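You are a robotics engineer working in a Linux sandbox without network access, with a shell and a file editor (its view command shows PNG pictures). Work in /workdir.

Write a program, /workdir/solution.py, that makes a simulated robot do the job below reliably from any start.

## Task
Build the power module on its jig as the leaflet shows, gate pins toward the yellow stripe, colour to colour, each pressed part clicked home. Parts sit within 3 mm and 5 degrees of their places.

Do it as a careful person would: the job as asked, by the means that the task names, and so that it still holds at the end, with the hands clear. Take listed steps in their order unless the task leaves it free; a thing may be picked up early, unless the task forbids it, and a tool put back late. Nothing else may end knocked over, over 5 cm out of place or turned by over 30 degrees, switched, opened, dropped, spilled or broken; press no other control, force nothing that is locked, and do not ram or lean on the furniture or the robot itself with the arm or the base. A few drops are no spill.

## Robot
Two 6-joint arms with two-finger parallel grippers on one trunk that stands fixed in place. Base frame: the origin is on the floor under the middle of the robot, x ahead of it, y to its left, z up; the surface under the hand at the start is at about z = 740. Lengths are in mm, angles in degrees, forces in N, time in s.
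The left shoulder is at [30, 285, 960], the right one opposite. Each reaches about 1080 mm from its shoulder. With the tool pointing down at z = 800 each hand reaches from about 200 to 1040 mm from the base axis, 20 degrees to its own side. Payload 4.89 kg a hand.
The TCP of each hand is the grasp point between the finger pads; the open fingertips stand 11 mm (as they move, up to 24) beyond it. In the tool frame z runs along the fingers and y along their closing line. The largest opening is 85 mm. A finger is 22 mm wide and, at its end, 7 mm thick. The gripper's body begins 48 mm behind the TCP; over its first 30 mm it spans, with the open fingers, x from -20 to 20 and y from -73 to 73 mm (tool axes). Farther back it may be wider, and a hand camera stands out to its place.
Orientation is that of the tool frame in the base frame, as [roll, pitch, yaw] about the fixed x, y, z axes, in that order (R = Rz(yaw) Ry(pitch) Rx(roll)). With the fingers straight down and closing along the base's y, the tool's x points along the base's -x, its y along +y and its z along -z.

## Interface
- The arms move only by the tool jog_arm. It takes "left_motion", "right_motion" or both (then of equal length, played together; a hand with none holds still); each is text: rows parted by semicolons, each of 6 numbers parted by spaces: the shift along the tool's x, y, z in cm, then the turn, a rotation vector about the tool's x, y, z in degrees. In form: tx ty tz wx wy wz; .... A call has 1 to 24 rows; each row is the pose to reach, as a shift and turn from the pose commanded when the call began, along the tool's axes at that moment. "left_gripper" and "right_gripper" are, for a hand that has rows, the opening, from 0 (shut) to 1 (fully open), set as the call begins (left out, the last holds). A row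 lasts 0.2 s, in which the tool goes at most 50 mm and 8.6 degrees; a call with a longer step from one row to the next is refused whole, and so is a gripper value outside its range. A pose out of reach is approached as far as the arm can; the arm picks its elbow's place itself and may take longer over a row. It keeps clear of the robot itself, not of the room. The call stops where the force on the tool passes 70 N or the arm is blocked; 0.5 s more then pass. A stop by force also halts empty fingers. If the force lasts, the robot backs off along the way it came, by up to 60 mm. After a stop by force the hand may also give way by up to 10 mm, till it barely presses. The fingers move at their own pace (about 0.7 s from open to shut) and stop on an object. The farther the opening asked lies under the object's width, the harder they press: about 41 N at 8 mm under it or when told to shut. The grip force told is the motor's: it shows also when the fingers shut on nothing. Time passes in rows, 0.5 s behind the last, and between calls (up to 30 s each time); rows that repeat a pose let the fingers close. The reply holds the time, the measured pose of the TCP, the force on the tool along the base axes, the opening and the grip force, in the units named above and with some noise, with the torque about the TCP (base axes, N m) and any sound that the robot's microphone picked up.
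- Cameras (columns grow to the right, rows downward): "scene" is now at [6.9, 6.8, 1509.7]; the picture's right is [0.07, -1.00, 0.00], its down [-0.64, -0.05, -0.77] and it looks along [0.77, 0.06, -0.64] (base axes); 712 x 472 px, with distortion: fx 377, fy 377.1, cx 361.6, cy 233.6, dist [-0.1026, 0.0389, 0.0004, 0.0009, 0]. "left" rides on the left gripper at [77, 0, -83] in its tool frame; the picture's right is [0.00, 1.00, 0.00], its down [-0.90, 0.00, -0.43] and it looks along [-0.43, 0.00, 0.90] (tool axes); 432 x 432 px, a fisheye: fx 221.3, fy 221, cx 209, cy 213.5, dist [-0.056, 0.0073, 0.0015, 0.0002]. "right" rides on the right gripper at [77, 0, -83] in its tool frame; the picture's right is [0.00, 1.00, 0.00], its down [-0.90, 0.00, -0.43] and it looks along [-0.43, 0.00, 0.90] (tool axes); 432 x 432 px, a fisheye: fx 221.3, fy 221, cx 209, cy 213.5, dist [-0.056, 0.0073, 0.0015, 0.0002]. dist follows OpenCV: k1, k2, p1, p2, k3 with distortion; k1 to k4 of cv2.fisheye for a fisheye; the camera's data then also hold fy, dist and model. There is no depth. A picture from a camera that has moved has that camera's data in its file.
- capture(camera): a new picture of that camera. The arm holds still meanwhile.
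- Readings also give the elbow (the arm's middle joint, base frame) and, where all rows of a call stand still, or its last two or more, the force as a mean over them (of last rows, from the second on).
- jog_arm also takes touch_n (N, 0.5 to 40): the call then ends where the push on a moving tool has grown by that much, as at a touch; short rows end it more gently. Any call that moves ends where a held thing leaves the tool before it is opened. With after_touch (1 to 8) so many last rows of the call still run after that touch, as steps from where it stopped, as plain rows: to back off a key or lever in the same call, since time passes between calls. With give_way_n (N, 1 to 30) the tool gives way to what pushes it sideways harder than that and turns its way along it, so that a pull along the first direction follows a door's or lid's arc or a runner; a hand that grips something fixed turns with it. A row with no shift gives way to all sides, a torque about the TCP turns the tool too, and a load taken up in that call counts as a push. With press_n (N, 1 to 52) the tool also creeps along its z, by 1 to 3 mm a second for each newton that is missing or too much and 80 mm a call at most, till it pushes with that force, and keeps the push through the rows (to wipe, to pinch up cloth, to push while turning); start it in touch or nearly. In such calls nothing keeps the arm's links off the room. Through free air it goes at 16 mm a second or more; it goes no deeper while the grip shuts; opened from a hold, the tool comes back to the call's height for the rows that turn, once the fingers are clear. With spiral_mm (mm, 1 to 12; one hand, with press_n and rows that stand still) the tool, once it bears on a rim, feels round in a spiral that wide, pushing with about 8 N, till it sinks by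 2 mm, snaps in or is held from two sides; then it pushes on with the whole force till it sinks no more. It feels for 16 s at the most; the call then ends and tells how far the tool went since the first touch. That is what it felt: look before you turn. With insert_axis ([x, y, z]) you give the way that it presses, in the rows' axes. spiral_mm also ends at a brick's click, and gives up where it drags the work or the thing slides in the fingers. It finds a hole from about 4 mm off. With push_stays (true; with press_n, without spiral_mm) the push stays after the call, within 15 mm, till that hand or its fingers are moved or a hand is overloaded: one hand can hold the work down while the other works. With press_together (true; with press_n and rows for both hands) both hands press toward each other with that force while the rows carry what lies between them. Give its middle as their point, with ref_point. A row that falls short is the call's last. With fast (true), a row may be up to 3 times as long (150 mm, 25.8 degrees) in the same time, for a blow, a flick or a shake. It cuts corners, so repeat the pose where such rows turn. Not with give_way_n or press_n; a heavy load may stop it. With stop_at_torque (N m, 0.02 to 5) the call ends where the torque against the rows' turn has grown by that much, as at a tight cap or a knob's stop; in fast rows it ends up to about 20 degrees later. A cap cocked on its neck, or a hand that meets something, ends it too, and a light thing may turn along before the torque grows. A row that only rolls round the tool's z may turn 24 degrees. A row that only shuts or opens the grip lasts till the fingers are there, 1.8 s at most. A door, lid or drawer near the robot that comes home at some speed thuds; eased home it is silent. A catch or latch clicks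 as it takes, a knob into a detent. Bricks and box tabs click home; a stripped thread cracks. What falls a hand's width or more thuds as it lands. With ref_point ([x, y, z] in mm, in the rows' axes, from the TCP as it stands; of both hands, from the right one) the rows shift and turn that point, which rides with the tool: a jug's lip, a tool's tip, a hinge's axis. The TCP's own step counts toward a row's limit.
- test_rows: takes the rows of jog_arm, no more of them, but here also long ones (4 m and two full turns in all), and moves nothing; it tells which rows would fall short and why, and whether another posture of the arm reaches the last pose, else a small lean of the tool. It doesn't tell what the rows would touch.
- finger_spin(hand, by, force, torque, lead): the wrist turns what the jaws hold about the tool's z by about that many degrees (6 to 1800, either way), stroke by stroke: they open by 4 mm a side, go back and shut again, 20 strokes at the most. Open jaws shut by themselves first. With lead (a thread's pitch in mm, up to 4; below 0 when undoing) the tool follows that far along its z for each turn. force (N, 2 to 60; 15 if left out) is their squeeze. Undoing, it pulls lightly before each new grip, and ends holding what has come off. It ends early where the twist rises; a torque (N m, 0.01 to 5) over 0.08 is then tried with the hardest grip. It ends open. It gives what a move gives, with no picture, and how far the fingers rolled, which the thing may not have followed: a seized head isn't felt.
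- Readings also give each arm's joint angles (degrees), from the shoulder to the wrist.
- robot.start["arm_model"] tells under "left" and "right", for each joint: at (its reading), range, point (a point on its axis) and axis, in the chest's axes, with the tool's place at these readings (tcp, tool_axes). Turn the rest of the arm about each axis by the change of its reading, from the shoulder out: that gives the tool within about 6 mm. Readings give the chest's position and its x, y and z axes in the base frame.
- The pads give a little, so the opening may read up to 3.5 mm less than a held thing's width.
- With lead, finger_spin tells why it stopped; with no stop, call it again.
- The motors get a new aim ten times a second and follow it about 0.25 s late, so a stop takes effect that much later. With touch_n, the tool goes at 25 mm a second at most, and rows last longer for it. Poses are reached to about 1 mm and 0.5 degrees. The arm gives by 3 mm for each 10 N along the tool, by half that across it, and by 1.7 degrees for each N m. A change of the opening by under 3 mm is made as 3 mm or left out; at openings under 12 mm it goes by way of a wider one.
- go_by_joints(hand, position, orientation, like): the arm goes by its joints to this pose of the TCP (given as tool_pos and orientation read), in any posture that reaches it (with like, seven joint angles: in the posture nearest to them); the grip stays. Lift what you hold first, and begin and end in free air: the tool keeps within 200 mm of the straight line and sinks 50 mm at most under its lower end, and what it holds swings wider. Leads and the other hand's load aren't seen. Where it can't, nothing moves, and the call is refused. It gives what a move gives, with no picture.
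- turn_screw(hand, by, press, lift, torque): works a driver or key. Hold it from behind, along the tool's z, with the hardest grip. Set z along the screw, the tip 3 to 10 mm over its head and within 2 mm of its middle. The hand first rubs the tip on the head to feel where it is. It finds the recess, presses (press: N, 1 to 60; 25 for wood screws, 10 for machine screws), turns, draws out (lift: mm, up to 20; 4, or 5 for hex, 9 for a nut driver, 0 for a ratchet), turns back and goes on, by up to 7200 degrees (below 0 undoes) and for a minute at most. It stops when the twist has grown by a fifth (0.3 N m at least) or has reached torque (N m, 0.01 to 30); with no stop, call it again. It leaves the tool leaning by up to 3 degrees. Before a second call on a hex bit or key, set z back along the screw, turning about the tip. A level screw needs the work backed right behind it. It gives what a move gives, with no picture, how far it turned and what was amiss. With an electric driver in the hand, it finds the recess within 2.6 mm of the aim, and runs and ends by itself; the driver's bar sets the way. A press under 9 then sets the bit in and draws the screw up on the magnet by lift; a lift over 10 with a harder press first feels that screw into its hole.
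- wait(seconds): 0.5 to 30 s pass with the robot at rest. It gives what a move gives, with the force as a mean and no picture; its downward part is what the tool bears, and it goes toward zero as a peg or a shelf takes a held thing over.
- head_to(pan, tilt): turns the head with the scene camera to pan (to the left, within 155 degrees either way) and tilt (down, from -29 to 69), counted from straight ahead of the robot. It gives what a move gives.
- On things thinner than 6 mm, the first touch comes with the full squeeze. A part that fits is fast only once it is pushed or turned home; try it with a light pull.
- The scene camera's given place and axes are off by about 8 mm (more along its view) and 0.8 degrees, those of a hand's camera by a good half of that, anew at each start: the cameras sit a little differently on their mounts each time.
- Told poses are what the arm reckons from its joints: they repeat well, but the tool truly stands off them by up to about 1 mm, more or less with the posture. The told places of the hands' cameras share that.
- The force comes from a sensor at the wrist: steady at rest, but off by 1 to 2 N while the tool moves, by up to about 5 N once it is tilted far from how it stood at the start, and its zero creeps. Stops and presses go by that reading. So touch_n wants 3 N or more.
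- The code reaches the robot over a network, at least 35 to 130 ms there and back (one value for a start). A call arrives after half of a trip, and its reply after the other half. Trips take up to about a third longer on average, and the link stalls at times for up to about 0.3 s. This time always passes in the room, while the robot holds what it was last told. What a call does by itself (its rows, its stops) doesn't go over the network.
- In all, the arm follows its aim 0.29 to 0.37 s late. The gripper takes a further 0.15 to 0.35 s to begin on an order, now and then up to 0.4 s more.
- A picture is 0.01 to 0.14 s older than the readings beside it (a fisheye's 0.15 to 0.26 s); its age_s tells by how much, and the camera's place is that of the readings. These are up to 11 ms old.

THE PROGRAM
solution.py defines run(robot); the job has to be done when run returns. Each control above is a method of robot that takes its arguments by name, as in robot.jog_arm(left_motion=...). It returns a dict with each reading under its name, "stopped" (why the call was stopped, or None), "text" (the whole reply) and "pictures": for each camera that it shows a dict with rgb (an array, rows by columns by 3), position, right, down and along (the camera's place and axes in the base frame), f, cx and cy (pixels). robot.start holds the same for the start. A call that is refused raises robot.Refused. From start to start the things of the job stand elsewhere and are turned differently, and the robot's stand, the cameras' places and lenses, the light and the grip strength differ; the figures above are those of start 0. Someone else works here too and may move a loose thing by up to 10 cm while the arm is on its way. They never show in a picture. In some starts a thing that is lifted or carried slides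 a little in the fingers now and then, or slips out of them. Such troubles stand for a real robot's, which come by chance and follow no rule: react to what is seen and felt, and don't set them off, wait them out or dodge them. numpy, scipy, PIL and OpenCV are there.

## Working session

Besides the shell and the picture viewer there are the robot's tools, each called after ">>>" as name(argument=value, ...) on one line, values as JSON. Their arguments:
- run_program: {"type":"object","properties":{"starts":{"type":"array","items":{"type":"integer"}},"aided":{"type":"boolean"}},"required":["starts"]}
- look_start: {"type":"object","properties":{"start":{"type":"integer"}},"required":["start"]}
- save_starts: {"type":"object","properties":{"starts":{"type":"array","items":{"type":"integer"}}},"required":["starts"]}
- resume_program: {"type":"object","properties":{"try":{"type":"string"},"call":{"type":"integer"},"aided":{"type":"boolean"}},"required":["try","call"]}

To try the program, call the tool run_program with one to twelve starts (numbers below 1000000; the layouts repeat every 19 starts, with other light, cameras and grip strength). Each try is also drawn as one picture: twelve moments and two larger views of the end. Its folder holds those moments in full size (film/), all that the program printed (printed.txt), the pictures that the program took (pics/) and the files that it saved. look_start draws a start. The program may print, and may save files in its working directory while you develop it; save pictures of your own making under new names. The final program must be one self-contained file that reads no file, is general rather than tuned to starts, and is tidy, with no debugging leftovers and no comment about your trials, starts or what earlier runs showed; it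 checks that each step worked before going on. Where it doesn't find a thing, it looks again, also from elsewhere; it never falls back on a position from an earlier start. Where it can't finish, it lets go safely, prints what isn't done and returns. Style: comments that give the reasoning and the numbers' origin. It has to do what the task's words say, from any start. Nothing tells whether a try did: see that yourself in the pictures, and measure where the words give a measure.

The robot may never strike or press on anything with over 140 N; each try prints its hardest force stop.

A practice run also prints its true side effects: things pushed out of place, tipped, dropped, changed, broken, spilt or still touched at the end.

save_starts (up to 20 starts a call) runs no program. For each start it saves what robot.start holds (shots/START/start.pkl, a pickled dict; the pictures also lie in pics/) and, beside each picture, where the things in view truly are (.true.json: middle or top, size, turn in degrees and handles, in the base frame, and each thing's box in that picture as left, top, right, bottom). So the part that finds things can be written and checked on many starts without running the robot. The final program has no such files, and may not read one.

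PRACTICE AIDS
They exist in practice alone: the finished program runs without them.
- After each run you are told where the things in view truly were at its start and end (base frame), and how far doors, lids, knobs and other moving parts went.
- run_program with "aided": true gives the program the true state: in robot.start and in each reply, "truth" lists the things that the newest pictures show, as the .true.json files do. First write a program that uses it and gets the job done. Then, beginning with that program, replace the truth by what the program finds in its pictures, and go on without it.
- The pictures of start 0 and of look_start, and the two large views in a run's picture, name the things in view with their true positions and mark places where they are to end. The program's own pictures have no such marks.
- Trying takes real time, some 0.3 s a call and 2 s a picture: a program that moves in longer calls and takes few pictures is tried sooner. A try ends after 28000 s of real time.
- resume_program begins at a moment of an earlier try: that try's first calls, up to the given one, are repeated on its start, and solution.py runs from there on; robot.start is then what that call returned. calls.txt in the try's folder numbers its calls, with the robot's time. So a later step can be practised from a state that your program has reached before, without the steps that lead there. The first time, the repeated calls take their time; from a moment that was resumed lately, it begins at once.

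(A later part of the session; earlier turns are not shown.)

```bash
cd /workdir; cat src/i_job.py
```

```text
# ---------------------------------------------------------------------------------------------- the job

# The leaflet's steps in their order.
SEATS = ([Seat(BASEPLATE, 0, 0, BED_Z, 22, 5, -4, (0, 0, 5)), Seat(FRAME, 0, 0, FRAME_Z, 19, 1, 1, (0, -16, 18))]
         + [Seat(BUSHING, *POSTS[i], FLOOR_Z, 17, 6.5, 11, (0, 0, 18), 1) for i in (0, 3, 1, 2)]
         + [Seat(SUBSTRATE, x, BAY_Y, FLOOR_Z, 16, 9, 19, (0, LUG_Y, 37)) for x in BAYS]
         + [Seat(kind, x, BAY_Y, 29, 10, 7, 12, (0, 0, 38), 1) for kind, x in zip(TERMINALS, (-TERMINAL_X, TERMINAL_X))]
         + [Seat(HEADER, x, HEADER_Y, 29, 10, 5.5, 11.5, (0, 12.5, 19), 1) for x in BAYS]
         + [Seat(LID, 0, LID_Y, FRAME_TOP, 21, 9, 1.2, (0, -8, 6), 1)]
         + [Seat(kind, x, BAY_Y + LUG_Y, LID_TOP, 15, 10, 7, (0, 0, 19), 1) for kind, x in zip(COVERS, BAYS)]
         + [Seat(BAR, 0, HEADER_Y, 48, 8, 4.5, 3, (0, 0, 12), 1)])


class Builder:
    def __init__(self, robot):
        self.hands = [Hand(robot, 'left'), Hand(robot, 'right')]
        self.scene = Scene()
        self.move = None            # the last one begun
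        self.source = None          # where its part was taken from
        self.placed = None          # the part that has been let go in its seat, till it is pressed home

    # Looking

    def park(self, hand):
        rest = shift(520, hand.sign * 620, 960) @ POINTING_DOWN
        if distance(hand.T, rest) > 20:
            hand.travel(rest, self.scene.obstacles())

    def use(self, hand):
        """Only one arm is over the bench at a time."""
        for other in self.hands:
            if other is not hand:
                self.park(other)

    def look(self, hand):
        view = hand.view(*hand.photograph())
        return self.scene.balanced(view, [Body(hand.load.shape, hand.T @ hand.load.T)] if hand.load else [])

    def hover(self, hand, point, reach, opening=20.0, bound_for=None, slant=0, bearing=0):
        """Bring a camera over a point, as near to that slant as the arm can, and turned to suit the next pose."""
        self.use(hand)
        obstacles = self.scene.obstacles()
        for more in range(0, 49 - slant, 8):
            poses = hand.sight_poses(np.r_[point[:2], BENCH_Z], reach + more, slant + more, bearing)
            gap, lowest = hand.room(poses, obstacles, (opening,))
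            poses = poses[(gap > 10) & (lowest > TRAVEL_HEIGHT + 2)]
            if len(poses) > 3:
                effort = hand.effort(poses) + (0 if bound_for is None else 1.5 * hand.effort(poses, bound_for))
                return hand.travel(poses[np.argmin(effort)], obstacles, opening)
        raise Setback('the %s hand cannot look at %s' % (hand.side, np.round(point[:2])))

    def nearer_hand(self, point):
        return self.hands[int(point[1] < 0)]

    def sweep(self, stagger):
        """Pictures of the whole strip of bench that the arms can reach.  Each shows some 180 mm around."""
        shots = []
        for hand, columns in zip(self.hands, ((50, 300, 550), (-450, -200))):
            for x, y in [(735, y) for y in columns] + [(955, y) for y in columns[::-1]]:
                self.hover(hand, (x, y + stagger), 285)
                shots.append((hand, hand.photograph()))
        return shots

    def get_bearings(self, stagger):
        """Find the jig, calibrate both cameras on it, and chart the bench with all parts."""
        scene, shots = self.scene, self.sweep(stagger)
        scene.module = [Body(JIG, find_jig([scene.balanced(hand.view(*shot)) for hand, shot in shots]))]
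        for hand in self.hands[::-1]:
            self.use(hand)
            views = []
            for goal in calibration_poses(hand, scene.module[0].T, scene.obstacles()):
                hand.travel(goal, scene.obstacles())
                views.append(self.look(hand))
            scene.module[0].T = calibrate(hand, views, scene.module[0].T)
        views = [scene.balanced(hand.view(*shot)) for hand, shot in shots]
        scene.chart(views)
        scene.recognise(views, [view.eye for view in views], 200)

    def survey(self, kind, point, reach, least=LIKELY, hunches=()):
        """Look for a part from three sides, which also finds it askew or on top of the module."""
        hand, views = self.nearer_hand(point), []
        for choices in ((-80, -50, -25), (0,), (80, 50, 25)):
            for bearing in choices:
                with contextlib.suppress(Setback):
                    self.hover(hand, point, 190 + reach / 3, slant=28 * (bearing != 0), bearing=bearing)
                    views.append(self.look(hand))
                    break
        wide = reach > 60           # the rim of a wide search is seen poorly, so what it finds gets a second look
        part = len(views) > 1 and self.scene.locate(kind, views, point, reach, FAINT if wide else least, hunches)
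        if part and wide:
            return self.survey(kind, part.middle, 30, least, [part.T])
        if part:
            self.scene.loose.append(part)
            self.scene.strays = [stray for stray in self.scene.strays if not overlap(stray, part)]

    def scan(self, point):
        """Look for parts that lie on the bench around a point."""
        point = np.clip(point[:2], (650, -520), (955, 620))
        self.hover(self.nearer_hand(point), point, 260)
        view = self.look(self.nearer_hand(point))
        self.scene.update(view, view.eye, 190)

    def search(self, kind):
        """Look for a missing part: where it was lost, on the module, all over the bench, then at what is odd."""
        scene = self.scene
        hints, scene.hints = scene.hints[::-1], []

        def visit(points, *survey):
            for point in points:
                with contextlib.suppress(Setback):
                    if scene.missing(kind):
                        self.survey(kind, point, *survey) if survey else self.scan(point)

        for least in (LIKELY, FAINT):       # when it is nowhere else, a poor match is worth a try
            visit(hints)
            visit(hints, 110, least)
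            visit([hint[:2] + step for hint in hints for step in ((-70, 70), (-70, -70))])
            visit([apply(scene.module[0].T, side * 70 * X) for side in (-1, 1)], 80, least)
            visit([(x, y + stagger) for stagger in (0, 125) for y in range(-450, 551, 250) for x in (735, 955)])
            visit([stray.middle for stray in scene.strays], 40, least)
        if scene.missing(kind):
            raise DeadEnd('a %s is nowhere to be seen' % kind.name)

    # Moving a part

    def plan(self, parts, seat):
        """Of these parts the one that needs the fewest moves, and its first move."""
        planners = [Planner(self.scene, self.hands, part, seat) for part in parts]
        for stops in range(4):
            for planner in planners:
                move = planner.first_move(planner.part.T, stops)
                if move:
                    dbg('plan', seat.kind.name, 'stops', stops, move.hand.side, 'w', move.grip.width, 'lean', lean_of(planner.part.T @ move.grasp),
                        lean_of(move.target @ move.grasp), 'to', move.target[:3, 3], 'merit', move.merit, len(planner.known))
                    return planner.part, move
        for planner in planners:
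            move = planner.push()
            if move:
                dbg('plan push', move.hand.side, planner.part.middle, (move.target - planner.part.T)[:3, 3], lean_of(planner.part.T @ move.grasp))
                return planner.part, move
        self.scene.strays = []
        self.doubt(parts[0], 'no way was found to take the %s')

    def doubt(self, part, complaint):
        """Give up the move; the part will be measured anew, from several sides."""
        self.scene.doubts.append(part.middle)
        raise Setback(complaint % part.shape.name)

    def inspect(self, part, move):
        """Look at a part from close above; returns it as it is found there, and the view."""
        kind, place = part.shape, part.middle
        self.hover(move.hand, place, 190 if kind.large else 162, move.opening, part.T @ move.grasp)
        view = self.look(move.hand)
        self.scene.update(view, place, 75)
        found = [body for body in self.scene.loose if body.shape is kind and np.linalg.norm(body.middle - place) < 25]
        if not found:
            self.scene.hints.append(place)
            raise Setback('the %s is no longer where it was' % kind.name)
        return min(found, key=lambda body: np.linalg.norm(body.middle - place)), view

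    def above(self, hand, goal, opening):
        """The pose straight over `goal` at which the hand and its load are at the height for travelling."""
        lowest = hand.room(goal[None], self.scene.obstacles(), (opening,), hand.load, -90)[1][0]
        return raised(goal, max(15, TRAVEL_HEIGHT + 2 - lowest))

    def confirm(self, part, top_view, view):
        """Refine a part's pose by a second view, from over the grasp; is it still there, and does it lie that way?"""
        kind, others = part.shape, [body for body in self.scene.bodies if body is not part]
        flats = [Flat(v, part.middle, kind.radius + 35, 1.0 + kind.large) for v in (top_view, view)]
        steep = view.eye[2] - BENCH_Z > 0.5 * np.linalg.norm(view.eye - part.middle)
        judged = [self.scene.judge(kind, T, flats[:1 + steep], others) for T in [part.T] + part.rivals * int(steep)]
        merit, _, best = max(judged, key=lambda entry: entry[0])
        misread = merit > judged[0][0] + 0.08
        part.T = (best if misread else judged[0][2]).T
        evidence = fit(part, [view], others, HELD_FAST, reaches=(2.5,))[1] + flats[1].likeness(part)
        dbg('hover fit', steep, np.array([j[0] for j in judged]), evidence, part.middle)
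        # A dark part that shines reaches 0.7.  The baseplate reaches 1.9, but 1.2 with one end off its stand.
        if misread or evidence < (1.4 if kind is BASEPLATE else 0.6):
            self.doubt(part, 'the %s does not lie as it seemed to')

    def pick(self, part, move, top_view):
        """Take a part.  The pads give, so the opening may read 3.5 mm less than its width."""
        hand, scene, width = move.hand, self.scene, move.grip.width
        self.use(hand)
        hand.travel(self.above(hand, backed(part.T @ move.grasp, 12), width), scene.obstacles(), move.opening)
        if not part.surveyed:
            self.confirm(part, top_view, self.look(hand))
        goal = part.T @ move.grasp
        if hand.posture(goal[None])[1][0] < 1:
            self.doubt(part, 'the %s is out of reach after all')
        hand.approach(backed(goal, 12), goal, 2.5)
        dbg('at grasp', (inverse(goal) @ hand.T)[:3, 3], rotation_vector(inverse(goal) @ hand.T))
        arrived = distance(hand.T, goal) < 3
        if arrived:
            hand.grip(0)
        if not (arrived and max(1.0, width - 3.5) < hand.opening < width + 1.5):
            dbg('opening', hand.opening, width)
            hand.grip(move.opening)
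            hand.go(backed(hand.aim, 15))
            scene.misses.append(goal)
            self.doubt(part, 'the fingers did not get hold of the %s as they should')
        hand.load, hand.holds = Body(part.shape, centred(inverse(hand.T) @ part.T, move.grip)), True
        scene.loose.remove(part)
        self.source = None if part.askew else part.T

    def push(self, part, move):
        """Slide a part along with the shut fingertips.  It may turn or fall over, so it is measured anew."""
        hand, start, step = move.hand, part.T @ move.grasp, (move.target - part.T)[:3, 3]
        self.use(hand)
        hand.travel(self.above(hand, start, 0), self.scene.obstacles(), 0)
        self.scene.misses.append(start)
        if hand.approach(raised(start, 12), start, 1.5):        # they bear on it, and drag it by friction
            hand.jog([shift(*share * step) @ hand.aim for share in np.linspace(-0.3, 1, 16).clip(0)], press_n=4)
        else:
            hand.feel(shift(*step) @ start, force=2 * TOUCH)
        part.T = shift(*(hand.T - start)[:2, 3], 0) @ part.T
        self.doubt(part, 'the %s has to be pushed into the open first')

    def set_down(self, move, target):
        hand, scene = move.hand, self.scene
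        goal = target @ inverse(hand.load.T)
        hand.travel(self.above(hand, goal, hand.opening), scene.obstacles())
        hand.approach(raised(goal, 9), raised(goal, -3), 1.2)
        dbg('set down', hand.T[2, 3] - goal[2, 3], hand.force)
        scene.loose.append(Body(hand.load.shape, hand.load.shape.settled(target)))
        hand.load = None
        hand.grip(opening_for(move.grip, 3))
        if abs(hand.T[2, 1]) > 0.3:         # one finger is under the part
            hand.go(backed(hand.aim, 55))

    # Fitting a part

    def locate_module(self, view, held=()):
        """Set the module where this view shows it, which takes out the error of this arm in this posture."""
        module = self.scene.module
        T, quality = fit(module[0], [view], [*self.scene.bodies, *held], FLAT,
                         riders=[body for body in module[1:] if body.shape.large])
        change = T @ np.linalg.inv(module[0].T)
        dbg('module', quality, T[:3, 3] - module[0].T[:3, 3], heading_of(T) - heading_of(module[0].T))
        if quality < 0.5:
            raise Setback('the module does not look as it should')
        for body in module:
            body.T = change @ body.T
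        return change

    def locate_load(self, hand, view):
        """A plate may have slid or tipped between the pads, which tells at its ends."""
        held = Body(hand.load.shape, hand.T @ hand.load.T)
        T, quality = max((fit(held, [view], self.scene.bodies, (5, 1, 8, 1, 5, 2), hand.T[:3, :3], reaches)
                          for reaches in ((2.5, 1.5), (8, 4, 2.5, 1.5))),
                         key=lambda found: found[1] - distance(found[0], held.T) / 100)
        dbg('in hand', quality, (inverse(hand.T) @ T)[:3, 3] - hand.load.T[:3, 3], rotation_vector(inverse(hand.T) @ T @ inverse(hand.load.T)))
        if quality < 0.5:
            raise Setback('the %s is not in the fingers as it was taken' % held.shape.name)
        hand.load.T = inverse(hand.T) @ T

    def insert(self, move, seat):
        """Bring the held part into its seat, with a light push only."""
        hand, scene, kind = move.hand, self.scene, seat.kind
        clicks = hand.clicks
        for _ in range(2):
            hand.travel(raised(move.target, seat.entry + 9) @ inverse(hand.load.T), scene.obstacles())
            view = self.look(hand)
            if kind.plate:
                self.locate_load(hand, view)
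            move.target = self.locate_module(view, [Body(kind, hand.T @ hand.load.T)]) @ move.target
            goal = move.target @ inverse(hand.load.T)
            hand.go(raised(goal, seat.entry + 8))
            hand.feel(raised(goal, -5), 1.5)
            dbg('   feel', (inverse(move.target) @ hand.T @ hand.load.T)[:3, 3], 'F', hand.force, 'o', hand.opening)
            if hand.T[2, 3] - goal[2, 3] > seat.slack:
                hand.jog([hand.aim] * 3, press_n=9, spiral_mm=3)
                dbg('   spiral', (inverse(move.target) @ hand.T @ hand.load.T)[:3, 3], 'F', hand.force, 'o', hand.opening)
            if -3.5 < hand.T[2, 3] - goal[2, 3] < seat.slack or hand.clicks > clicks:
                return
        scene.misses.append(self.source @ move.grasp)
        raise Setback('the %s does not go into its seat' % kind.name)

    def press_home(self, hand, seat, clicks):
        """Push on the placed part with shut fingertips, since it would slide between the pads; tells if it is home."""
        place, goals, leans = self.placed.T, [], []
        yaws = (90, 270) if seat.kind is HEADER else ANY_TURN       # the fingers' flat side passes beside its pins
        for angle, yaw, lean in itertools.product(seat.kind.turns[:2], yaws, range(0, 19, 3)):
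            T = place @ turn(Z, angle) @ shift(*seat.top) @ turn(Z, yaw) @ POINTING_DOWN
            tipped = rotation_vector(hand.toward_shoulder(T[:3, 3], lean))
            goals.append(nudged(T, np.r_[0, 0, 0, tipped], T[:3, 3]) @ shift(0, 0, -fingertip(0)))
            leans.append(lean)
        goals = np.array(goals)
        gap = hand.room(goals, self.scene.obstacles(without=self.placed), (0,))[0]
        # Under load the fingertips creep away from the shoulder: they press on the near side, to creep onto the part.
        reach = np.linalg.norm(goals[:, :3, 3] - hand.shoulder, axis=1)
        cost = hand.effort(goals) + 40 * np.array(leans) + 10 * reach - 60 * np.clip(gap, 0, 4) + 9999 * (gap < 0)
        goal = goals[cost.argmin()]
        hand.rise(100)
        hand.go(raised(goal, hand.aim[2, 3] - goal[2, 3]), 0, rest=3)
        for force, aside in ((30, 0), (50, 0.8), (50, -0.8)) if seat.clicks else ((6, 0), (15, 0)):
            aim = shift(*aside * place[:3, 1]) @ goal
            hand.go(raised(aim, 12), rest=1)
            touched = hand.feel(raised(aim, -4), 2)
            if touched and hand.T[2, 3] - goal[2, 3] < seat.slack + 1:
                hand.jog([hand.aim] * 8, press_n=force)
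            height = hand.T[2, 3] - goal[2, 3]
            dbg('   press', force, touched, height, hand.force, 'lean', leans[cost.argmin()], gap[cost.argmin()], 'clicks', self.clicks - clicks)
            hand.go(raised(hand.aim, 40))       # the press has left the commanded pose up to 27 mm too deep
            if touched and abs(height) < 1.8 and self.clicks >= clicks + seat.clicks:
                return True
        return touched and abs(height) < 1.0        # all the way down under the hardest push, though no click was heard

    @property
    def clicks(self):
        return sum(hand.clicks for hand in self.hands)

    def recover(self):
        """Get back to empty hands, high over the bench.  A part that is still held is set down again."""
        for hand in self.hands:
            if hand.load and hand.holds:
                self.set_down(self.move, self.move.target if self.source is None else self.source)
            elif hand.load:
                self.scene.hints.append(apply(hand.T @ hand.load.T, hand.load.shape.middle))
                hand.load = None
            hand.rise(90)

    def find(self, kind):
        """Clear up what was lost or doubted, and return the parts of a kind that may be taken next."""
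        scene = self.scene
        for part in [body for body in scene.loose if any(math.dist(body.middle, place) < 10 for place in scene.doubts)]:
            scene.doubts = [place for place in scene.doubts if math.dist(part.middle, place) >= 10]
            scene.loose.remove(part)
            self.survey(part.shape, part.middle, 45, hunches=[part.T])
            if scene.missing(part.shape):
                scene.hints.append(part.middle)
        if scene.missing(kind):
            self.search(kind)
        parts = [body for body in scene.loose if body.shape is kind]
        return [body for body in parts if body.askew] or parts      # a fallen one may be in the way of the others

    def advance(self, seat):
        """One move toward filling a seat; returns the hand that is to press the part, if it is in."""
        scene, parts, view = self.scene, self.find(seat.kind), None
        if parts[0].askew and seat.holds(parts[0].T, scene.module[0].T):    # it fell right into its place
            hand, place = self.nearer_hand(parts[0].middle), scene.module[0].T @ seat.offset
            self.hover(hand, place[:3, 3], 200)
            place = self.locate_module(self.look(hand)) @ place
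            scene.loose.remove(parts[0])
            return self.settle(hand, Body(seat.kind, place))
        part, move = self.plan(parts, seat)
        for _ in range(0 if part.surveyed else 2):
            hand = move.hand
            part, view = self.inspect(part, move)
            part, move = self.plan([part], seat)
            if move.hand is hand:
                break
        if not move.grip:
            return self.push(part, move)
        self.move = move
        self.pick(part, move, view)
        if not move.final:
            return self.set_down(move, move.target)
        self.insert(move, seat)
        move.hand.load = None
        move.hand.grip(opening_for(move.grip, 2.5))
        return self.settle(move.hand, Body(seat.kind, move.target))

    def settle(self, hand, part):
        self.placed = part
        self.scene.module.append(part)
        return hand

    def fit_part(self, seat):
        """Fill a seat.  A part may need four moves; the other rounds are for mishaps."""
        clicks, hand = self.clicks, None
        for _ in range(16):
            try:
                self.recover()
                hand = hand or self.advance(seat)
                if hand and self.press_home(hand, seat, clicks):
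                    return
                if hand:
                    hand = None
                    self.scene.loose.append(self.scene.module.pop())
                    self.doubt(self.placed, 'the %s is not home')
            except Setback as setback:
                print(setback)
        raise DeadEnd('the %s could not be fitted' % seat.kind.name)

    def begin(self):
        for stagger in (0, 70, -70):
            try:
                return self.get_bearings(stagger)
            except Setback as setback:
                print(setback)
                self.recover()
        raise DeadEnd('the jig was not found')

    def review(self):
        """A last look at the module: the names of the parts in plain sight that do not show as they should."""
        module, hand = self.scene.module, self.nearer_hand(self.scene.module[0].middle)
        self.hover(hand, module[0].middle, 220)
        view = self.look(hand)
        self.locate_module(view)
        dbg('review', np.array([(Edges(view, part, module, 2.5).expected, fit(part, [view], module, HELD_FAST, reaches=(2.5,))[1]) for part in module[1:]]).T)
        return [part.shape.name for part in module[1:] if Edges(view, part, module, 2.5).expected > 30
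                and fit(part, [view], module, HELD_FAST, reaches=(2.5,))[1] < 0.3]

    def withdraw(self):
        """Leave the work with empty hands.  A part that cannot be put back is lowered till it rests on something."""
        with contextlib.suppress(Setback):
            self.recover()
        for hand in self.hands:
            with contextlib.suppress(Setback):
                if hand.load:
                    hand.load = None
                    hand.feel(raised(hand.aim, BENCH_Z - hand.T[2, 3]))
                    hand.grip(hand.opening + 8)
                hand.rise(130)
                self.park(hand)


def backed(T, height):
    """A tool pose raised, but along the pads' faces if they are not upright."""
    return shift(*height * unit(Z - T[:3, 1] * T[2, 1])) @ T


def run(robot):
    builder, to_do = Builder(robot), list(SEATS)
    try:
        builder.begin()
        while to_do:
            builder.fit_part(to_do[0])
            to_do.pop(0)
        amiss = builder.review()
        print('The module is built.' if not amiss else 'Fitted, but not seen in place: ' + ', '.join(amiss))
    except (DeadEnd, Setback) as reason:
        print('Stopped: %s. Not fitted: %s' % (reason, ', '.join(seat.kind.name for seat in to_do) or 'nothing'))
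    finally:
        builder.withdraw()
```

>>> resume_program(try="026_start44", call=83)

```text
start 44: the program ran to its end; ended at 1813 s after 829 calls; force stops 0; side effects: none; picture: runs/028_start44/film.png
truly, at the start (base frame, mm): module baseplate middle [901.0, 368.0, 754.0], turned -107.0 degrees; case frame middle [800.0, 390.0, 749.0], turned -90.0 degrees; die substrate middle [773.0, 554.0, 758.0], turned 138.0 degrees; die substrate middle [929.0, 127.0, 758.0], turned -76.0 degrees; die substrate middle [651.0, 354.0, 758.0], turned 13.0 degrees; corner bushing middle [743.0, 39.0, 747.0], turned 13.0 degrees; corner bushing middle [680.0, -178.0, 747.0], turned -24.0 degrees; corner bushing middle [738.0, 300.0, 747.0], turned 148.0 degrees; corner bushing middle [678.0, -7.0, 747.0], turned -113.0 degrees; gate pin header middle [726.0, 189.0, 743.0], turned -88.0 degrees; gate pin header middle [738.0, -253.0, 743.0], turned 150.0 degrees; gate pin header middle [694.0, -101.0, 743.0], turned 146.0 degrees; red supply terminal middle [789.0, -114.0, 759.0], turned -114.0 degrees; blue supply terminal middle [779.0, -59.0, 759.0], turned -62.0 degrees; module lid middle [909.0, -65.0, 755.0], turned -95.0 degrees; orange lug cover middle [844.0, -89.0, 745.0], turned -71.0 degrees
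truly, at the end (base frame, mm): module baseplate middle [823.0, 107.0, 784.0], turned 85.0 degrees; case frame middle [800.0, 390.0, 749.0], turned -90.0 degrees; die substrate middle [773.0, 554.0, 758.0], turned 138.0 degrees; die substrate middle [929.0, 127.0, 758.0], turned -76.0 degrees; die substrate middle [651.0, 354.0, 758.0], turned 13.0 degrees; corner bushing middle [743.0, 39.0, 747.0], turned 13.0 degrees; corner bushing middle [680.0, -178.0, 747.0], turned -24.0 degrees; corner bushing middle [738.0, 300.0, 747.0], turned 148.0 degrees; corner bushing middle [678.0, -7.0, 747.0], turned -113.0 degrees; gate pin header middle [726.0, 189.0, 743.0], turned -88.0 degrees; gate pin header middle [738.0, -253.0, 743.0], turned 150.0 degrees; gate pin header middle [694.0, -101.0, 743.0], turned 146.0 degrees; red supply terminal middle [789.0, -114.0, 759.0], turned -114.0 degrees; blue supply terminal middle [779.0, -59.0, 759.0], turned -62.0 degrees; module lid middle [909.0, -65.0, 755.0], turned -95.0 degrees; orange lug cover middle [844.0, -89.0, 745.0], turned -71.0 degrees
the fingers did not get hold of the baseplate as they should
no way was found to take the baseplate
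no way was found to take the baseplate
no way was found to take the baseplate
no way was found to take the baseplate
no way was found to take the baseplate
no way was found to take the baseplate
no way was found to take the baseplate
no way was found to take the baseplate
no way was found to take the baseplate
no way was found to take the baseplate
no way was found to take the baseplate
no way was found to take the baseplate
no way was found to take the baseplate
no way was found to take the baseplate
no way was found to take the baseplate
dead end the baseplate could not be fitted
```

View /workdir/runs/028_start44/film.png

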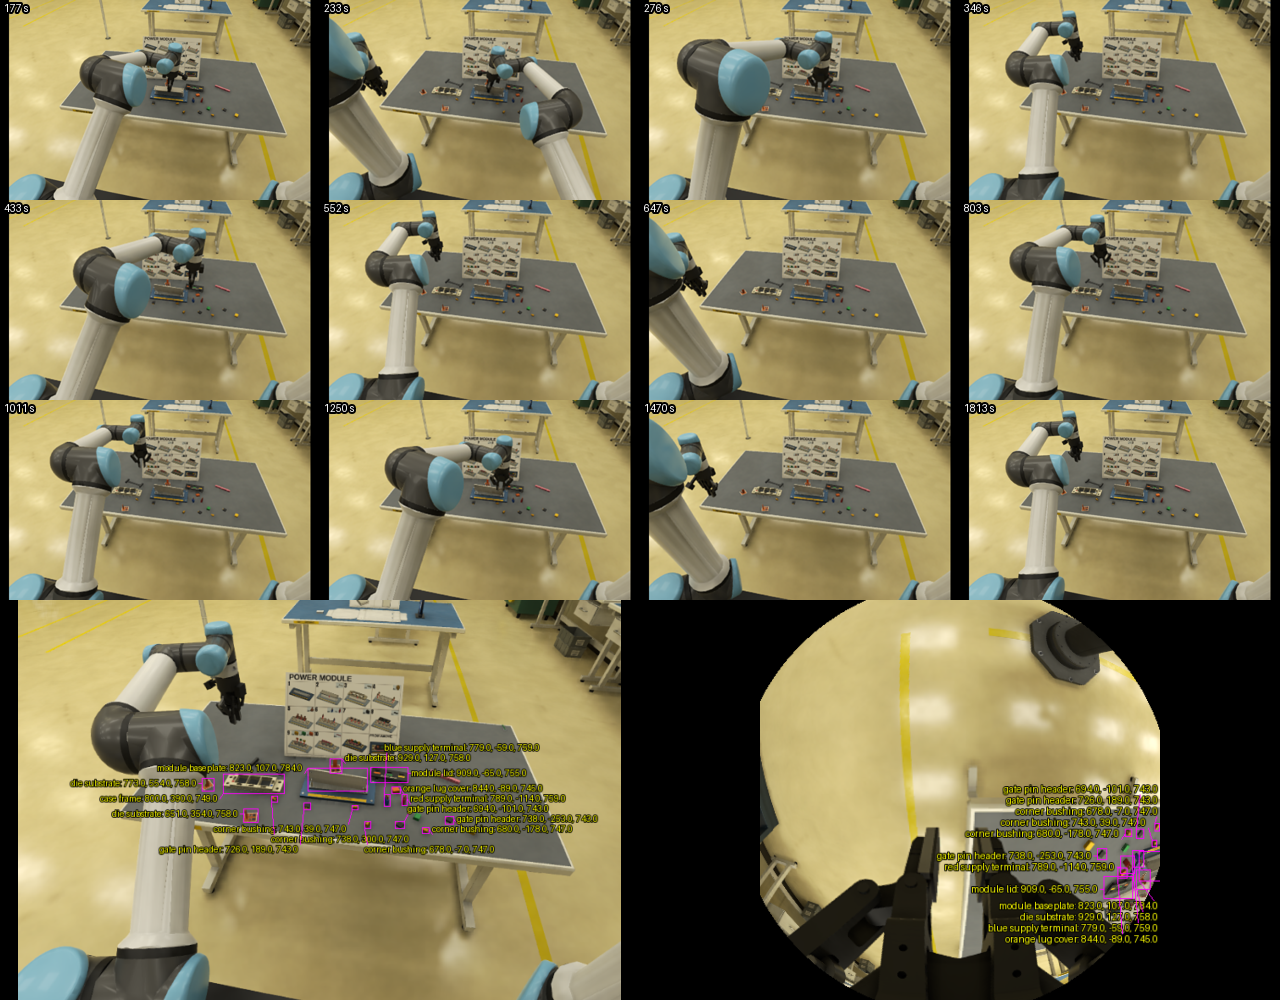

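```bash
cd /workdir; cat dev/d.sh; echo; cat /tmp/lg.py; echo; head -c 3000 runs/028_start44/printed.txt; ls runs/028_start44 | head -20; sed -n 80,130p runs/028_start44/calls.txt | cut -c1-200
```

```text
#!/bin/bash
# compact dbg: d.sh run from to [extra grep -v args]
r=$1; a=$2; b=$3; shift 3
awk -v a=$a -v b=$b '{n=substr($1,2)+0; if(n>=a && n<=b) print}' /workdir/runs/$r/dbg.txt | grep -v -e '  rival' "$@" | cut -d' ' -f1,3- | sed 's/  */ /g; s/\[ /[/g; s/ \]/]/g; s/-\?0\. /0 /g; s/-\?0\.\]/0]/g; s/^\[//' | cut -c1-150

import pickle,sys,numpy as np
L=pickle.load(open('/workdir/runs/%s/log.pkl'%sys.argv[1],'rb'))
side=sys.argv[4] if len(sys.argv)>4 else 'left'
for i in range(int(sys.argv[2]),int(sys.argv[3])+1):
    n,kw,r=L[i]
    k={a:(b if not a.endswith('motion') else '%d rows, last %s'%(b.count(';')+1,' '.join('%.2f'%float(v) for v in b.split(';')[-1].split()))) for a,b in kw.items()}
    ex=[l for l in r.get('text','').split('\n') if not l.startswith(('time','left_','right_','chest','head pan','left joints','right joints'))]
    print(i,n[:3],k,r.get('time'),r.get(side+'_tool_pos'),r.get(side+'_orientation'),'F',r.get(side+'_force'),r.get(side+'_opening'),r.get(side+'_finger_force'),[e[:150] for e in ex])

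the fingers did not get hold of the baseplate as they should
no way was found to take the baseplate
no way was found to take the baseplate
no way was found to take the baseplate
no way was found to take the baseplate
no way was found to take the baseplate
no way was found to take the baseplate
no way was found to take the baseplate
no way was found to take the baseplate
no way was found to take the baseplate
no way was found to take the baseplate
no way was found to take the baseplate
no way was found to take the baseplate
no way was found to take the baseplate
no way was found to take the baseplate
no way was found to take the baseplate
dead end the baseplate could not be fitted
calls.txt
dbg.txt
film
film.png
log.pkl
pics
printed.txt
snap0.pkl
snapL102.pkl
snapL108.pkl
snapL137.pkl
snapL145.pkl
snapL15.pkl
snapL155.pkl
snapL161.pkl
snapL190.pkl
snapL198.pkl
snapL208.pkl
snapL216.pkl
snapL223.pkl
80 172.3 s jog_arm
81 174.8 s jog_arm
82 176.6 s jog_arm
83 177.5 s jog_arm
84 178.4 s jog_arm
85 180.1 s jog_arm
86 180.2 s capture
87 182.5 s jog_arm
88 182.6 s capture
89 184.9 s jog_arm
90 185.0 s capture
91 187.1 s jog_arm
92 187.1 s capture
93 199.8 s jog_arm
94 199.9 s capture
95 202.2 s jog_arm
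96 202.3 s capture
97 204.4 s jog_arm
98 204.4 s capture
99 221.2 s jog_arm
100 226.1 s jog_arm
101 227.2 s jog_arm
102 228.9 s jog_arm
103 230.8 s jog_arm
104 232.9 s jog_arm
105 235.0 s jog_arm
106 235.9 s jog_arm
107 236.8 s jog_arm
108 241.7 s jog_arm
109 245.8 s jog_arm
110 245.9 s capture
111 248.2 s jog_arm
112 248.2 s capture
113 250.6 s jog_arm
114 250.6 s capture
115 258.7 s jog_arm
116 258.7 s capture
117 260.8 s jog_arm
118 260.9 s capture
119 263.0 s jog_arm
120 263.1 s capture
121 265.2 s jog_arm
122 265.2 s capture
123 273.4 s jog_arm
124 273.5 s capture
125 276.0 s jog_arm
126 276.1 s capture
127 278.9 s jog_arm
128 279.0 s capture
129 281.1 s jog_arm
130 281.1 s capture
```

```bash
cd /workdir; dev/d.sh 028_start44 0 70; python3 /tmp/lg.py 028_start44 14 26 right
```

```text
0 missing ['baseplate']
0 ===== 0 baseplate
3 stray 981.21 291.96 5.65 32.79
9 survey 1 3 [820.2 98.8 825.6] 110
9 located baseplate [0.86 0.86 0.86 0.86 0.86 0.86] [827.95 104.52 775.15] [0 0.64 0.77]
9 -> 0.86 True [827.95 104.52 775.15] -89.95
15 survey 1 3 [827.95 104.52 775.15] 30
15 located baseplate [0.79 0.79 0.79 0.79 0.79 0.79] [828.31 104.43 775.06] [0 0.64 0.77]
15 -> 0.79 True [828.31 104.43 775.06] -89.82
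15 plan baseplate stops 1 right w 5.0 lean 8.57 17.32 to [761.77 -473.02 761.3] merit 1.71 23
20 at grasp [-0.21 0.58 -0.2] [0.01 0.12 -0.24]
21 opening 7.3 5.0
23 PRINT the fingers did not get hold of the baseplate as they should
31 survey 1 3 [828.31 104.43 775.06] 45
31 located baseplate [0 -0.02 -0.02 -0.73] [819.06 99.54 755.62] [0 0 1.]
39 survey 1 3 [828.31 104.43 775.06] 110
39 located baseplate [0.79 0.38 0.2 0.11 0.11 0.08] [519.53 121.52 742.5] [0 0 1.]
41 found header 1.3 [724.83 189.57 743.5]
43 found bushing 1.63 [743.15 39.98 746.9]
43 stray 855.44 246.78 33.38 6.55
49 survey 1 3 [819.27 170.18 740] 80
49 located baseplate [0.43 0.43 0.35 0.35 0.28 0.24] [950.86 238.45 827.96] [0.82 -0.37 0.44]
55 survey 1 3 [819.94 30.18 740] 80
55 located baseplate [0] [824.34 100.32 754.03] [0 0 1.]
63 found green cover 1.96 [730.96 -156.15 745.5]
63 found bushing 1.65 [679.96 -177.89 746.9]
63 found header 1.49 [737.87 -252.63 743.5]
65 stray 1144.11 -75.69 103.43 36.64
68 found bushing 1.61 [742.75 39.53 746.9]
70 stray 798.01 239.61 21.85 5.75
70 stray 982.61 236.16 19.55 6.9
14 jog {'left_motion': '7 rows, last 5.81 1.57 -1.97 11.87 -25.52 14.75', 'left_gripper': 0.23529411764705882} 204.4 [520.2, -619.7, 960.3] [179.9, 0.1, -179.9] F [0.2, 0.2, 0.2] 20.5 0.0 []
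15 cap {'camera': 'left'} None None None F None None None ['taken']
16 jog {'left_motion': '16 rows, last -40.99 40.76 5.63 10.36 28.22 73.40'} 221.2 [520.5, -619.3, 960.3] [179.9, 0.1, -179.9] F [0.1, 0.0, 0.4] 20.5 0.0 []
17 jog {'right_motion': '19 rows, last -30.96 72.20 12.78 -5.83 7.70 99.81', 'right_gripper': np.float64(0.5764705882352941)} 226.1 [828.1, 103.4, 834.3] [-178.0, -8.1, 80.1] F [0.0, 0.2, 0.1] 49.5 0.0 []
18 jog {'right_motion': '2 rows, last -0.31 0.09 2.01 -0.07 0.09 0.04'} 227.2 [828.9, 103.5, 813.5] [-178.0, -8.1, 80.1] F [0.4, 0.5, 0.7] 49.5 0.1 []
19 jog {'touch_n': 3.5, 'right_motion': '5 rows, last -0.26 0.05 1.64 -0.07 0.09 0.04'} 228.9 [828.9, 102.4, 797.0] [-178.2, -8.5, 79.6] F [0.1, 0.6, 0.3] 49.5 0.1 []
20 jog {'touch_n': 3.5, 'right_motion': '6 rows, last -0.16 -0.01 1.19 0.03 -0.04 -0.12'} 230.8 [828.9, 102.6, 785.2] [-178.2, -8.5, 80.2] F [0.0, 0.5, 0.4] 49.5 0.1 []
21 jog {'right_motion': '1 rows, last 0.00 0.00 0.00 0.00 0.00 0.00', 'right_gripper': 0.0} 232.9 [826.0, 103.4, 784.3] [-178.0, -8.6, 81.0] F [-7.2, -0.9, 0.7] 7.3 36.0 []
22 jog {'right_motion': '1 rows, last 0.00 0.00 0.00 0.00 0.00 0.00', 'right_gripper': np.float64(0.5764705882352941)} 235.0 [826.2, 103.3, 784.2] [-177.9, -8.7, 81.0] F [0.5, -0.1, 0.0] 48.8 0.0 []
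23 jog {'right_motion': '1 rows, last 0.23 0.00 -1.48 0.00 -0.00 0.00'} 235.9 [828.3, 102.5, 800.0] [-178.3, -8.8, 80.1] F [-0.3, -0.2, -0.3] 48.8 0.1 []
24 jog {'right_motion': '1 rows, last 0.45 -0.10 -2.96 0.00 0.00 0.00'} 236.8 [828.6, 102.7, 829.5] [-178.4, -8.8, 80.1] F [0.0, 0.3, 0.2] 48.8 0.1 []
25 jog {'right_motion': '21 rows, last -73.51 -19.18 -23.89 6.24 -7.98 -99.14'} 241.7 [514.2, -616.4, 963.1] [-179.7, 0.2, 179.4] F [-0.1, 0.2, -0.1] 48.8 0.1 []
26 jog {'left_motion': '17 rows, last -30.45 -52.32 6.95 24.71 -20.91 102.70', 'left_gripper': 0.23529411764705882} 245.8 [514.4, -616.4, 963.1] [-179.7, 0.2, 179.4] F [-0.1, 0.1, 0.2] 48.8 0.2 []
```

```bash
cd /workdir; cat src/g_scene.py; cat src/d_room.py
```

```text
# ---------------------------------------------------------------------------------------------- the bench

# Merits of a match: parts in the open reach 1.1 to 1.5, a look-alike 1.1, a shadow or a half hidden part 0.7.
CERTAIN, LIKELY, FAINT = 1.2, 0.75, 0.48


def plain_block(T, length, width, height):
    return Body(Shape([box(0, 0, length, width, 0, height, None)], spacing=1e4), T)


def easel_block(x, y, yaw, width):
    """The leaflet on its stand, from the middle of its lower edge.  It leans back by 28 degrees; 24 are assumed."""
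    return plain_block(shift(x, y, BENCH_Z) @ turn(Z, yaw) @ turn(Y, 24) @ shift(20, 0, 0), 40, width, 360)


def overlap(a, b):
    """Whether the middle of either body lies over the other."""
    def covers(body, point):
        outline = cv2.convexHull(apply(body.T, body.shape.corners)[:, :2].astype(np.float32))
        return cv2.pointPolygonTest(outline, tuple(point[:2]), True) > -2

    near = math.dist(a.middle[:2], b.middle[:2]) < max(a.shape.radius, b.shape.radius) + 2
    return near and (covers(a, b.middle) or covers(b, a.middle))


def alike(a, b):
    """Whether two poses of a part differ by no more than a fit in all freedoms may err, which is 2.5 mm."""
    return math.dist(a.middle, b.middle) < 2.5 and abs(a.base - b.base) < 2.5 and abs(a.top - b.top) < 2.5 \
        and a.T[:3, 2] @ b.T[:3, 2] > 0.98


class Scene:
    """What is known to stand on the bench."""

    def __init__(self):
        # Until they are seen, the bench and the leaflet are taken to bound the strip that the arms can work in.
        self.outline = np.array([(630, -520), (1000, -520), (1000, 620), (630, 620)], np.float32)
        self.easel = easel_block(1000, 0, 0, 1600)
        self.module = []            # the jig and the parts seated on it
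        self.loose = []             # parts that are still to be fitted
        self.stands = {}            # for a kind of plate, the stand on which it was first seen
        self.strays = []            # whatever else was seen
        self.hints = []             # places where a part was lost
        self.doubts = []            # places where a part did not lie as it seemed to
        self.misses = []            # tool poses at which a grasp failed

    @property
    def props(self):
        """The bare stands.  Each is taken to be as wide as its plate, which cannot hold where a part lies."""
        return [stand for stand in self.stands.values() if not any(overlap(stand, part) for part in self.loose)]

    @property
    def bodies(self):
        return self.module + self.loose + self.props

    def neighbours(self, kind):
        """What a part of this kind is seen against.  A large part may cover a stand."""
        return self.module + self.loose if kind.large else self.bodies

    def obstacles(self, without=None, also=()):
        return Blocks(block_rows([b for b in (*self.bodies, *self.strays, self.easel, *also) if b is not without]))

    def missing(self, kind):
        return kind.count - sum(body.shape is kind for body in self.module + self.loose)

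    def inside(self, point):
        """How far a point lies inside the bench's outline."""
        return cv2.pointPolygonTest(self.outline, tuple(map(float, point[:2])), True)

    def fits(self, body, obstacles):
        """Whether a part could be set down there, clear of the rest and of the bench's edges."""
        return gaps(*Blocks(block_rows([body])).placed(UPRIGHT[None]), obstacles)[0] > 6 \
            and min(self.inside(corner) for corner in apply(body.T, body.shape.solids[0].corners)) > 15

    def balanced(self, view, held=()):
        return view.balance(self.bodies + [self.easel, *held], (self.outline.min(0), self.outline.max(0)))

    def flat(self, view, middle, reach, step, hiding=()):
        """A flattened view of the bench alone, without the leaflet and the floor."""
        flat = Flat(view, middle, reach, step, [self.easel, *hiding])
        on_bench = np.zeros_like(flat.valid)
        cv2.fillConvexPoly(on_bench, np.round((self.outline - flat.low) / step).astype(np.int32), 1)
        flat.valid *= on_bench
        return flat

    def chart(self, views):
        """Find the bench's outline and the leaflet from where the views show bare bench."""
        step, middle, reach = 4.0, np.array([900.0, 0.0]), 900
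        seen = bare = False
        for view in views:
            flat = Flat(view, middle, reach, step)
            near = (flat.valid > 0) & (np.linalg.norm(flat.points[..., :2] - view.eye[:2], axis=-1) < 270)
            seen = seen | near
            bare = bare | (near & (cv2.erode((flat.misfit('bench') < 2).astype(np.uint8), np.ones((3, 3))) > 0))
        _, labels, stats, _ = cv2.connectedComponentsWithStats(bare.astype(np.uint8), connectivity=4)
        bare = labels == 1 + stats[1:, 4].argmax()
        bench = flat.points[bare, :2]
        centre, size, angle = cv2.minAreaRect(bench.astype(np.float32))
        self.outline = cv2.boxPoints((centre, (size[0] + 16, size[1] + 16), angle))     # with its white rim
        # The leaflet is what is left beyond the jig when all that is narrower than 70 mm has been rubbed out.
        covered = seen & ~bare & (flat.points[..., 0] > self.module[0].middle[0] + 70) \
            & (flat.points[..., 1] > bench[:, 1].min() + 20) & (flat.points[..., 1] < bench[:, 1].max() - 20)
        covered = cv2.morphologyEx(covered.astype(np.uint8), cv2.MORPH_OPEN, np.ones((17, 17)))
        count, labels, stats, _ = cv2.connectedComponentsWithStats(covered)
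        if count > 1:
            leaflet = labels == 1 + stats[1:, 4].argmax()
            rows = np.flatnonzero(leaflet.any(1))
            y, x = flat.points[rows, 0, 1], flat.points[0, leaflet[rows].argmax(1), 0] + step
            slope = np.median((x[25:] - x[:-25]) / (y[25:] - y[:-25])) if len(y) > 25 else 0.0
            offset = np.median(x - slope * y)
            ends = y[np.abs(x - slope * y - offset) < 14][[0, -1]]
            width = max(np.ptp(ends), 420) + 26         # an A3 sheet, with 13 mm to spare on either side
            self.easel = easel_block(offset + slope * ends.mean(), ends.mean(), -math.degrees(math.atan(slope)), width)

    def recognise(self, views, middles, reach, expected=()):
        """Add the missing parts that the views show around their middles: large before small, certain before likely."""
        for large in (True, False):
            kinds, doubtful = [kind for kind in KINDS if kind.large == large and self.missing(kind)], []
            flats = [self.flat(view, middle, reach + 90 * large, view.grain * (1 + large), self.neighbours(kinds[0]))
                     for view, middle in zip(views, middles) if kinds]
            for kind in kinds:
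                seeds = [(flat, seed) for flat in flats for seed in flat.seeds(kind)]
                for flat, seed in sorted(seeds, key=lambda pair: math.dist(pair[1], pair[0].view.eye[:2])):
                    rivals = flat.match(kind, seed) if self.missing(kind) and flat.shows(seed) else []
                    if rivals and rivals[0][1] > 0.25:
                        merit, body = self.closest_fit(kind, rivals, flat, expected)
                        if merit < CERTAIN:
                            doubtful.append((merit, body))
                        else:
                            self.add(body, flats)
                            dbg('  found', kind.name, merit, body.middle)
            for merit, body in sorted(doubtful, key=lambda entry: -entry[0]):
                if merit > LIKELY:
                    self.add(body, flats)
                    dbg('  found' if body in self.loose else '  dropped', body.shape.name, merit, body.middle)

    def add(self, part, flats=()):
        """Note a loose part, unless its place is taken or all of its kind are known."""
        if self.missing(part.shape) and not any(overlap(part, body) for body in self.loose + self.module[:1]):
            self.loose.append(part)
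            if part.base > 8:
                size = (part.shape.high - part.shape.low)[:2]
                self.stands.setdefault(part.shape, plain_block(raised(part.T, -part.base), *size, part.base))
            for flat in flats:
                flat.hide(part)

    def judge(self, kind, T, flats, others, spread=FLAT):
        """Fit a pose to these views: a merit for its edges, colours and marks; the edges' share; the body."""
        body = Body(kind, T)
        body.T, quality = fit(body, [flat.view for flat in flats], others, spread)
        if kind is BUSHING:         # it is round, so the fit may have spun it about its axis at will
            body.T = body.T @ turn(Z, -rotation_vector(inverse(T) @ body.T)[2])
        looks = np.mean([flat.likeness(body) / 2 + shading(body, flat.view) / 4 for flat in flats])
        lacking = 0.6 - 3 * np.clip(np.mean([flat.likeness(body, kind.telltale) for flat in flats]), 0, 0.2)
        return quality + looks - lacking, quality, body

    def ledges(self, point, margin):
        """The heights over the bench of the level tops that lie under a point, or up to `margin` beside it."""
        blocks = Blocks(block_rows(self.bodies))
        under = np.all(np.abs(blocks.outside(point)[:, :2]) < margin, 1) & (blocks.axes[:, 2, 2] > 0.99)
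        heights = {0, *np.round((blocks.middles + blocks.halves)[under, 2] - BENCH_Z, 1)}
        return [height for height in heights if -3 < point[2] - BENCH_Z - height < 32]

    def locate(self, kind, views, middle, reach, least=LIKELY, hunches=()):
        """Find a part in views from several sides, however it lies and whatever it lies on; None if it is not there."""
        flats = [self.flat(view, middle, reach + kind.radius + 70, 1.0 + kind.large)
                 .expect(self.props + self.module + self.loose) for view in views]
        hollow = [Body(Shape(FRAME.blocks, 1e4), b.T) if b.shape is FRAME else b for b in self.neighbours(kind)]

        def likeness(T):
            return np.mean([flat.likeness(Body(kind, T)) for flat in flats])

        def likeliest(poses, count):
            return [T for T in sorted(poses, key=likeness)[-count:] if likeness(T) > 0.1]

        def judged(poses, spread):
            fits = [self.judge(kind, T, flats, hollow, spread) for T in poses]
            return [(merit - 0.1 * any(spread[3:5]), body) for merit, _, body in fits if body.base > -2.5]

        # Its outline may hardly tell one end of a part from the other, so each guess is also tried turned over.
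        random = np.random.default_rng(len(self.doubts))
        guesses = [tumbled_pose(kind, flats, middle, reach, random) for _ in range(3)] + list(hunches)
        flips = [shift(*kind.middle) @ turn(axis, angle) @ shift(*-kind.middle) for axis, angle in
                 [(X, 0), *itertools.product([Z] if kind.plate else [X, Y, Z], (180, 90, -90))]]
        found = judged(likeliest([guess @ flip for guess in guesses for flip in flips], 24) + list(hunches), FREE)
        place, level = apply(max(guesses, key=likeness), kind.middle), []
        for flat in flats:
            seed = flat.low + flat.cells(place) * flat.step
            resting = [T for _, _, T in flat.match(kind, seed, self.ledges(place, 4) + list(kind.risers))]
            level += judged(likeliest(resting, 10), FLAT)
        # In its own seat a part has much the colour of what it covers, so that only its edges show.
        for seat in SEATS[len(self.module) - 1:]:
            T = self.module[0].T @ seat.offset
            if seat.kind is kind and math.dist(T[:2, 3], middle[:2]) < reach:
                merit, quality, body = self.judge(kind, raised(T, 1), flats, hollow, LEVEL)
                found.append((max(merit, CERTAIN * (quality > 0.8 and distance(body.T, T) < 2.5)), body))
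        merit, part = max(found + level, key=lambda entry: entry[0], default=(0, None))
        dbg('located', kind.name, np.sort([j[0] for j in found + level])[::-1][:6], part and part.middle, part and part.T[2, :3])
        if merit < least or self.inside(part.middle) < -5:
            return None
        part = max((entry for entry in level if alike(entry[1], part)), key=lambda entry: entry[0], default=(0, part))[1]
        # Of the poses that look the same, the one nearest to a known way of resting is noted.
        twins = [part.T @ turn(Z, angle) for angle in (range(360) if kind is BUSHING else kind.turns)]
        part.T = max(twins, key=lambda T: max(T[2, :3] @ rest[2, :3] for rest in kind.rests))
        part.surveyed = True
        part.askew = bool(np.abs(part.T[2, :3]).max() < 1 - 1e-9) or round(part.base) not in kind.risers
        dbg('   ->', merit, part.askew, part.middle, heading_of(part.T))
        return part

    def closest_fit(self, kind, rivals, flat, expected):
        """The best of the poses that fill the part's outline; a near tie goes to the pose that was expected."""
        judged = []
        for area, _, T in rivals:
            if area > 0.65 * rivals[0][0]:
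                merit, quality, body = self.judge(kind, T, [flat], self.neighbours(kind))
                known = any(b.shape is kind and b.T[:3, 2] @ T[:3, 2] > 0.9 and distance(b.T, T) < 5 for b in expected)
                judged.append((merit + 0.25 * known + area / rivals[0][0], merit + 0.25 * known, body))
                dbg('  rival', kind.name, rivals[0][1], area / rivals[0][0], quality, merit, known + 0, body.middle, heading_of(body.T), body.T[2, :3])
        best, merit, body = max(judged, key=lambda entry: entry[0])
        body.rivals = [other.T for score, _, other in judged if other is not body and score > best - 0.5]
        return merit, body

    def update(self, view, middle, reach):
        """Take in a view: parts near its middle are found anew, parts that are gone are dropped, the rest is noted."""
        step = view.grain
        flat = self.flat(view, middle, reach + 40, step, self.module)
        expected = list(self.loose)
        for body in expected:
            near = np.linalg.norm(body.middle[:2] - middle[:2]) < (25 if body.shape.large else 60)
            in_sight = flat.in_sight(body) > (0.35 if near else 0.55)
            if in_sight and not body.askew and (near or flat.likeness(body) < 0.2):
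                if body.shape is HEADER and body.T[2, 2] > 0.9:
                    # From above, its top shines as light as its shadow: only its edges tell where it stands.
                    body.T, quality = fit(body, [view], self.bodies, FLAT, reaches=(6, 4, 2.5, 1.5))
                    dbg('tracked', quality)
                    if quality > 0.55:
                        continue
                self.loose.remove(body)
        self.recognise([view], [middle], reach, expected)
        self.strays = [stray for stray in self.strays
                       if flat.in_sight(stray) < 0.5 and not any(overlap(stray, body) for body in self.loose)]
        for body in self.loose + self.props:
            flat.hide(body)
        beside = cv2.erode(flat.valid, np.ones((round(20 / step),) * 2)) == 0       # where known things cast shadows
        odd = (flat.misfit('bench') > 3.5) & (flat.valid > 0) & ~(beside & (flat.misfit('black') < 3))
        odd = cv2.morphologyEx(odd.astype(np.uint8), cv2.MORPH_OPEN, np.ones((round(6 / step),) * 2))
        for contour in cv2.findContours(odd, cv2.RETR_EXTERNAL, cv2.CHAIN_APPROX_SIMPLE)[0]:
            (x, y), (length, width), angle = cv2.minAreaRect((contour * step + flat.low).astype(np.float32))
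            if length * width > 60 and self.inside((x, y)) > 12:
                dbg('stray', x, y, length, width)
                self.strays.append(plain_block(shift(x, y, BENCH_Z) @ turn(Z, angle), length + 2, width + 2, 38))

# ---------------------------------------------------------------------------------------------- clearance

FAR = 30.0                      # gaps wider than this are not told apart


class Blocks:
    """Boxes with rounded edges, as arrays; a ball is a box of no size."""

    def __init__(self, rows):
        self.middles, self.axes, self.halves, self.radii = (np.array(column, float) for column in zip(*rows))

    def outside(self, points):
        """For each point and block, the way from the block to the point, in the block's axes."""
        local = np.einsum('fij,...fi->...fj', self.axes, points[..., None, :] - self.middles)
        return local - np.clip(local, -self.halves, self.halves)

    def placed(self, poses):
        """The middles, axes, half sizes and radii of the blocks when they are moved to each of these poses."""
        middles = np.einsum('nij,mj->nmi', poses[:, :3, :3], self.middles) + poses[:, None, :3, 3]
        return middles, poses[:, None, :3, :3] @ self.axes, self.halves, self.radii


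def block_rows(bodies, radius=0.0):
    return [(apply(body.T, (solid.low + solid.high) / 2), body.T[:3, :3], (solid.high - solid.low) / 2, radius)
            for body in bodies for solid in body.shape.blocks]


def gaps(middles, axes, halves, radii, fixed):
    """The least gap to the `fixed` blocks for each of several placings of a set of moving blocks.

    Near pairs are tested along the separating axes of two boxes, which never overstates a gap.
    """
    outside = fixed.outside(middles)
    n, m, f = np.nonzero(np.linalg.norm(outside, axis=-1) < (np.linalg.norm(halves, axis=1) + radii + FAR)[:, None])
    own, other = axes[n, m], fixed.axes[f]
    crossed = np.cross(own.transpose(0, 2, 1)[:, :, None], other.transpose(0, 2, 1)[:, None]).reshape(-1, 9, 3)
    lines = unit(np.concatenate([own.transpose(0, 2, 1), other.transpose(0, 2, 1), crossed,
                                 np.einsum('pij,pj->pi', other, outside[n, m, f])[:, None]], 1))
    gap = (np.abs(lines @ (middles[n, m] - fixed.middles[f])[..., None]) - np.abs(lines @ own) @ halves[m, :, None]
           - np.abs(lines @ other) @ fixed.halves[f, :, None])[..., 0].max(1, initial=0) - radii[m] - fixed.radii[f]
    result = np.full(len(middles), FAR)
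    np.minimum.at(result, n, gap)
    return result


def hand_rows(narrow, wide):
    """The room, in tool axes, that a hand takes while its opening changes between two values.

    The two pads come first.  The sizes are from the robot's data and from the hand camera's view of its fingers.
    """
    tip, rows = fingertip(narrow), []
    for breadth, thickness, back, front, spare in ((11, 7.3, tip - 38, tip, 0), (11, 12, tip - 38, tip - 12, 0),
                                                   (17, 30, -48, tip - 38, 2)):
        for side in (-1, 1):
            inner, outer = narrow / 2, wide / 2 + thickness
            rows.append(((0, side * (inner + outer) / 2, (back + front) / 2), np.eye(3),
                         (breadth, (outer - inner) / 2, (front - back) / 2), spare))
    rows.append(((0, 0, -70), np.eye(3), (18, 60 + 0.14 * wide, 20), 3))            # links
    rows.append(((0, 0, -150), np.eye(3), (0, 0, 40), 47))                          # body and force sensor
    rows.append(((62, 0, -95), np.eye(3), (20, 0, 0), 22))                          # camera on its bracket
    return rows
```

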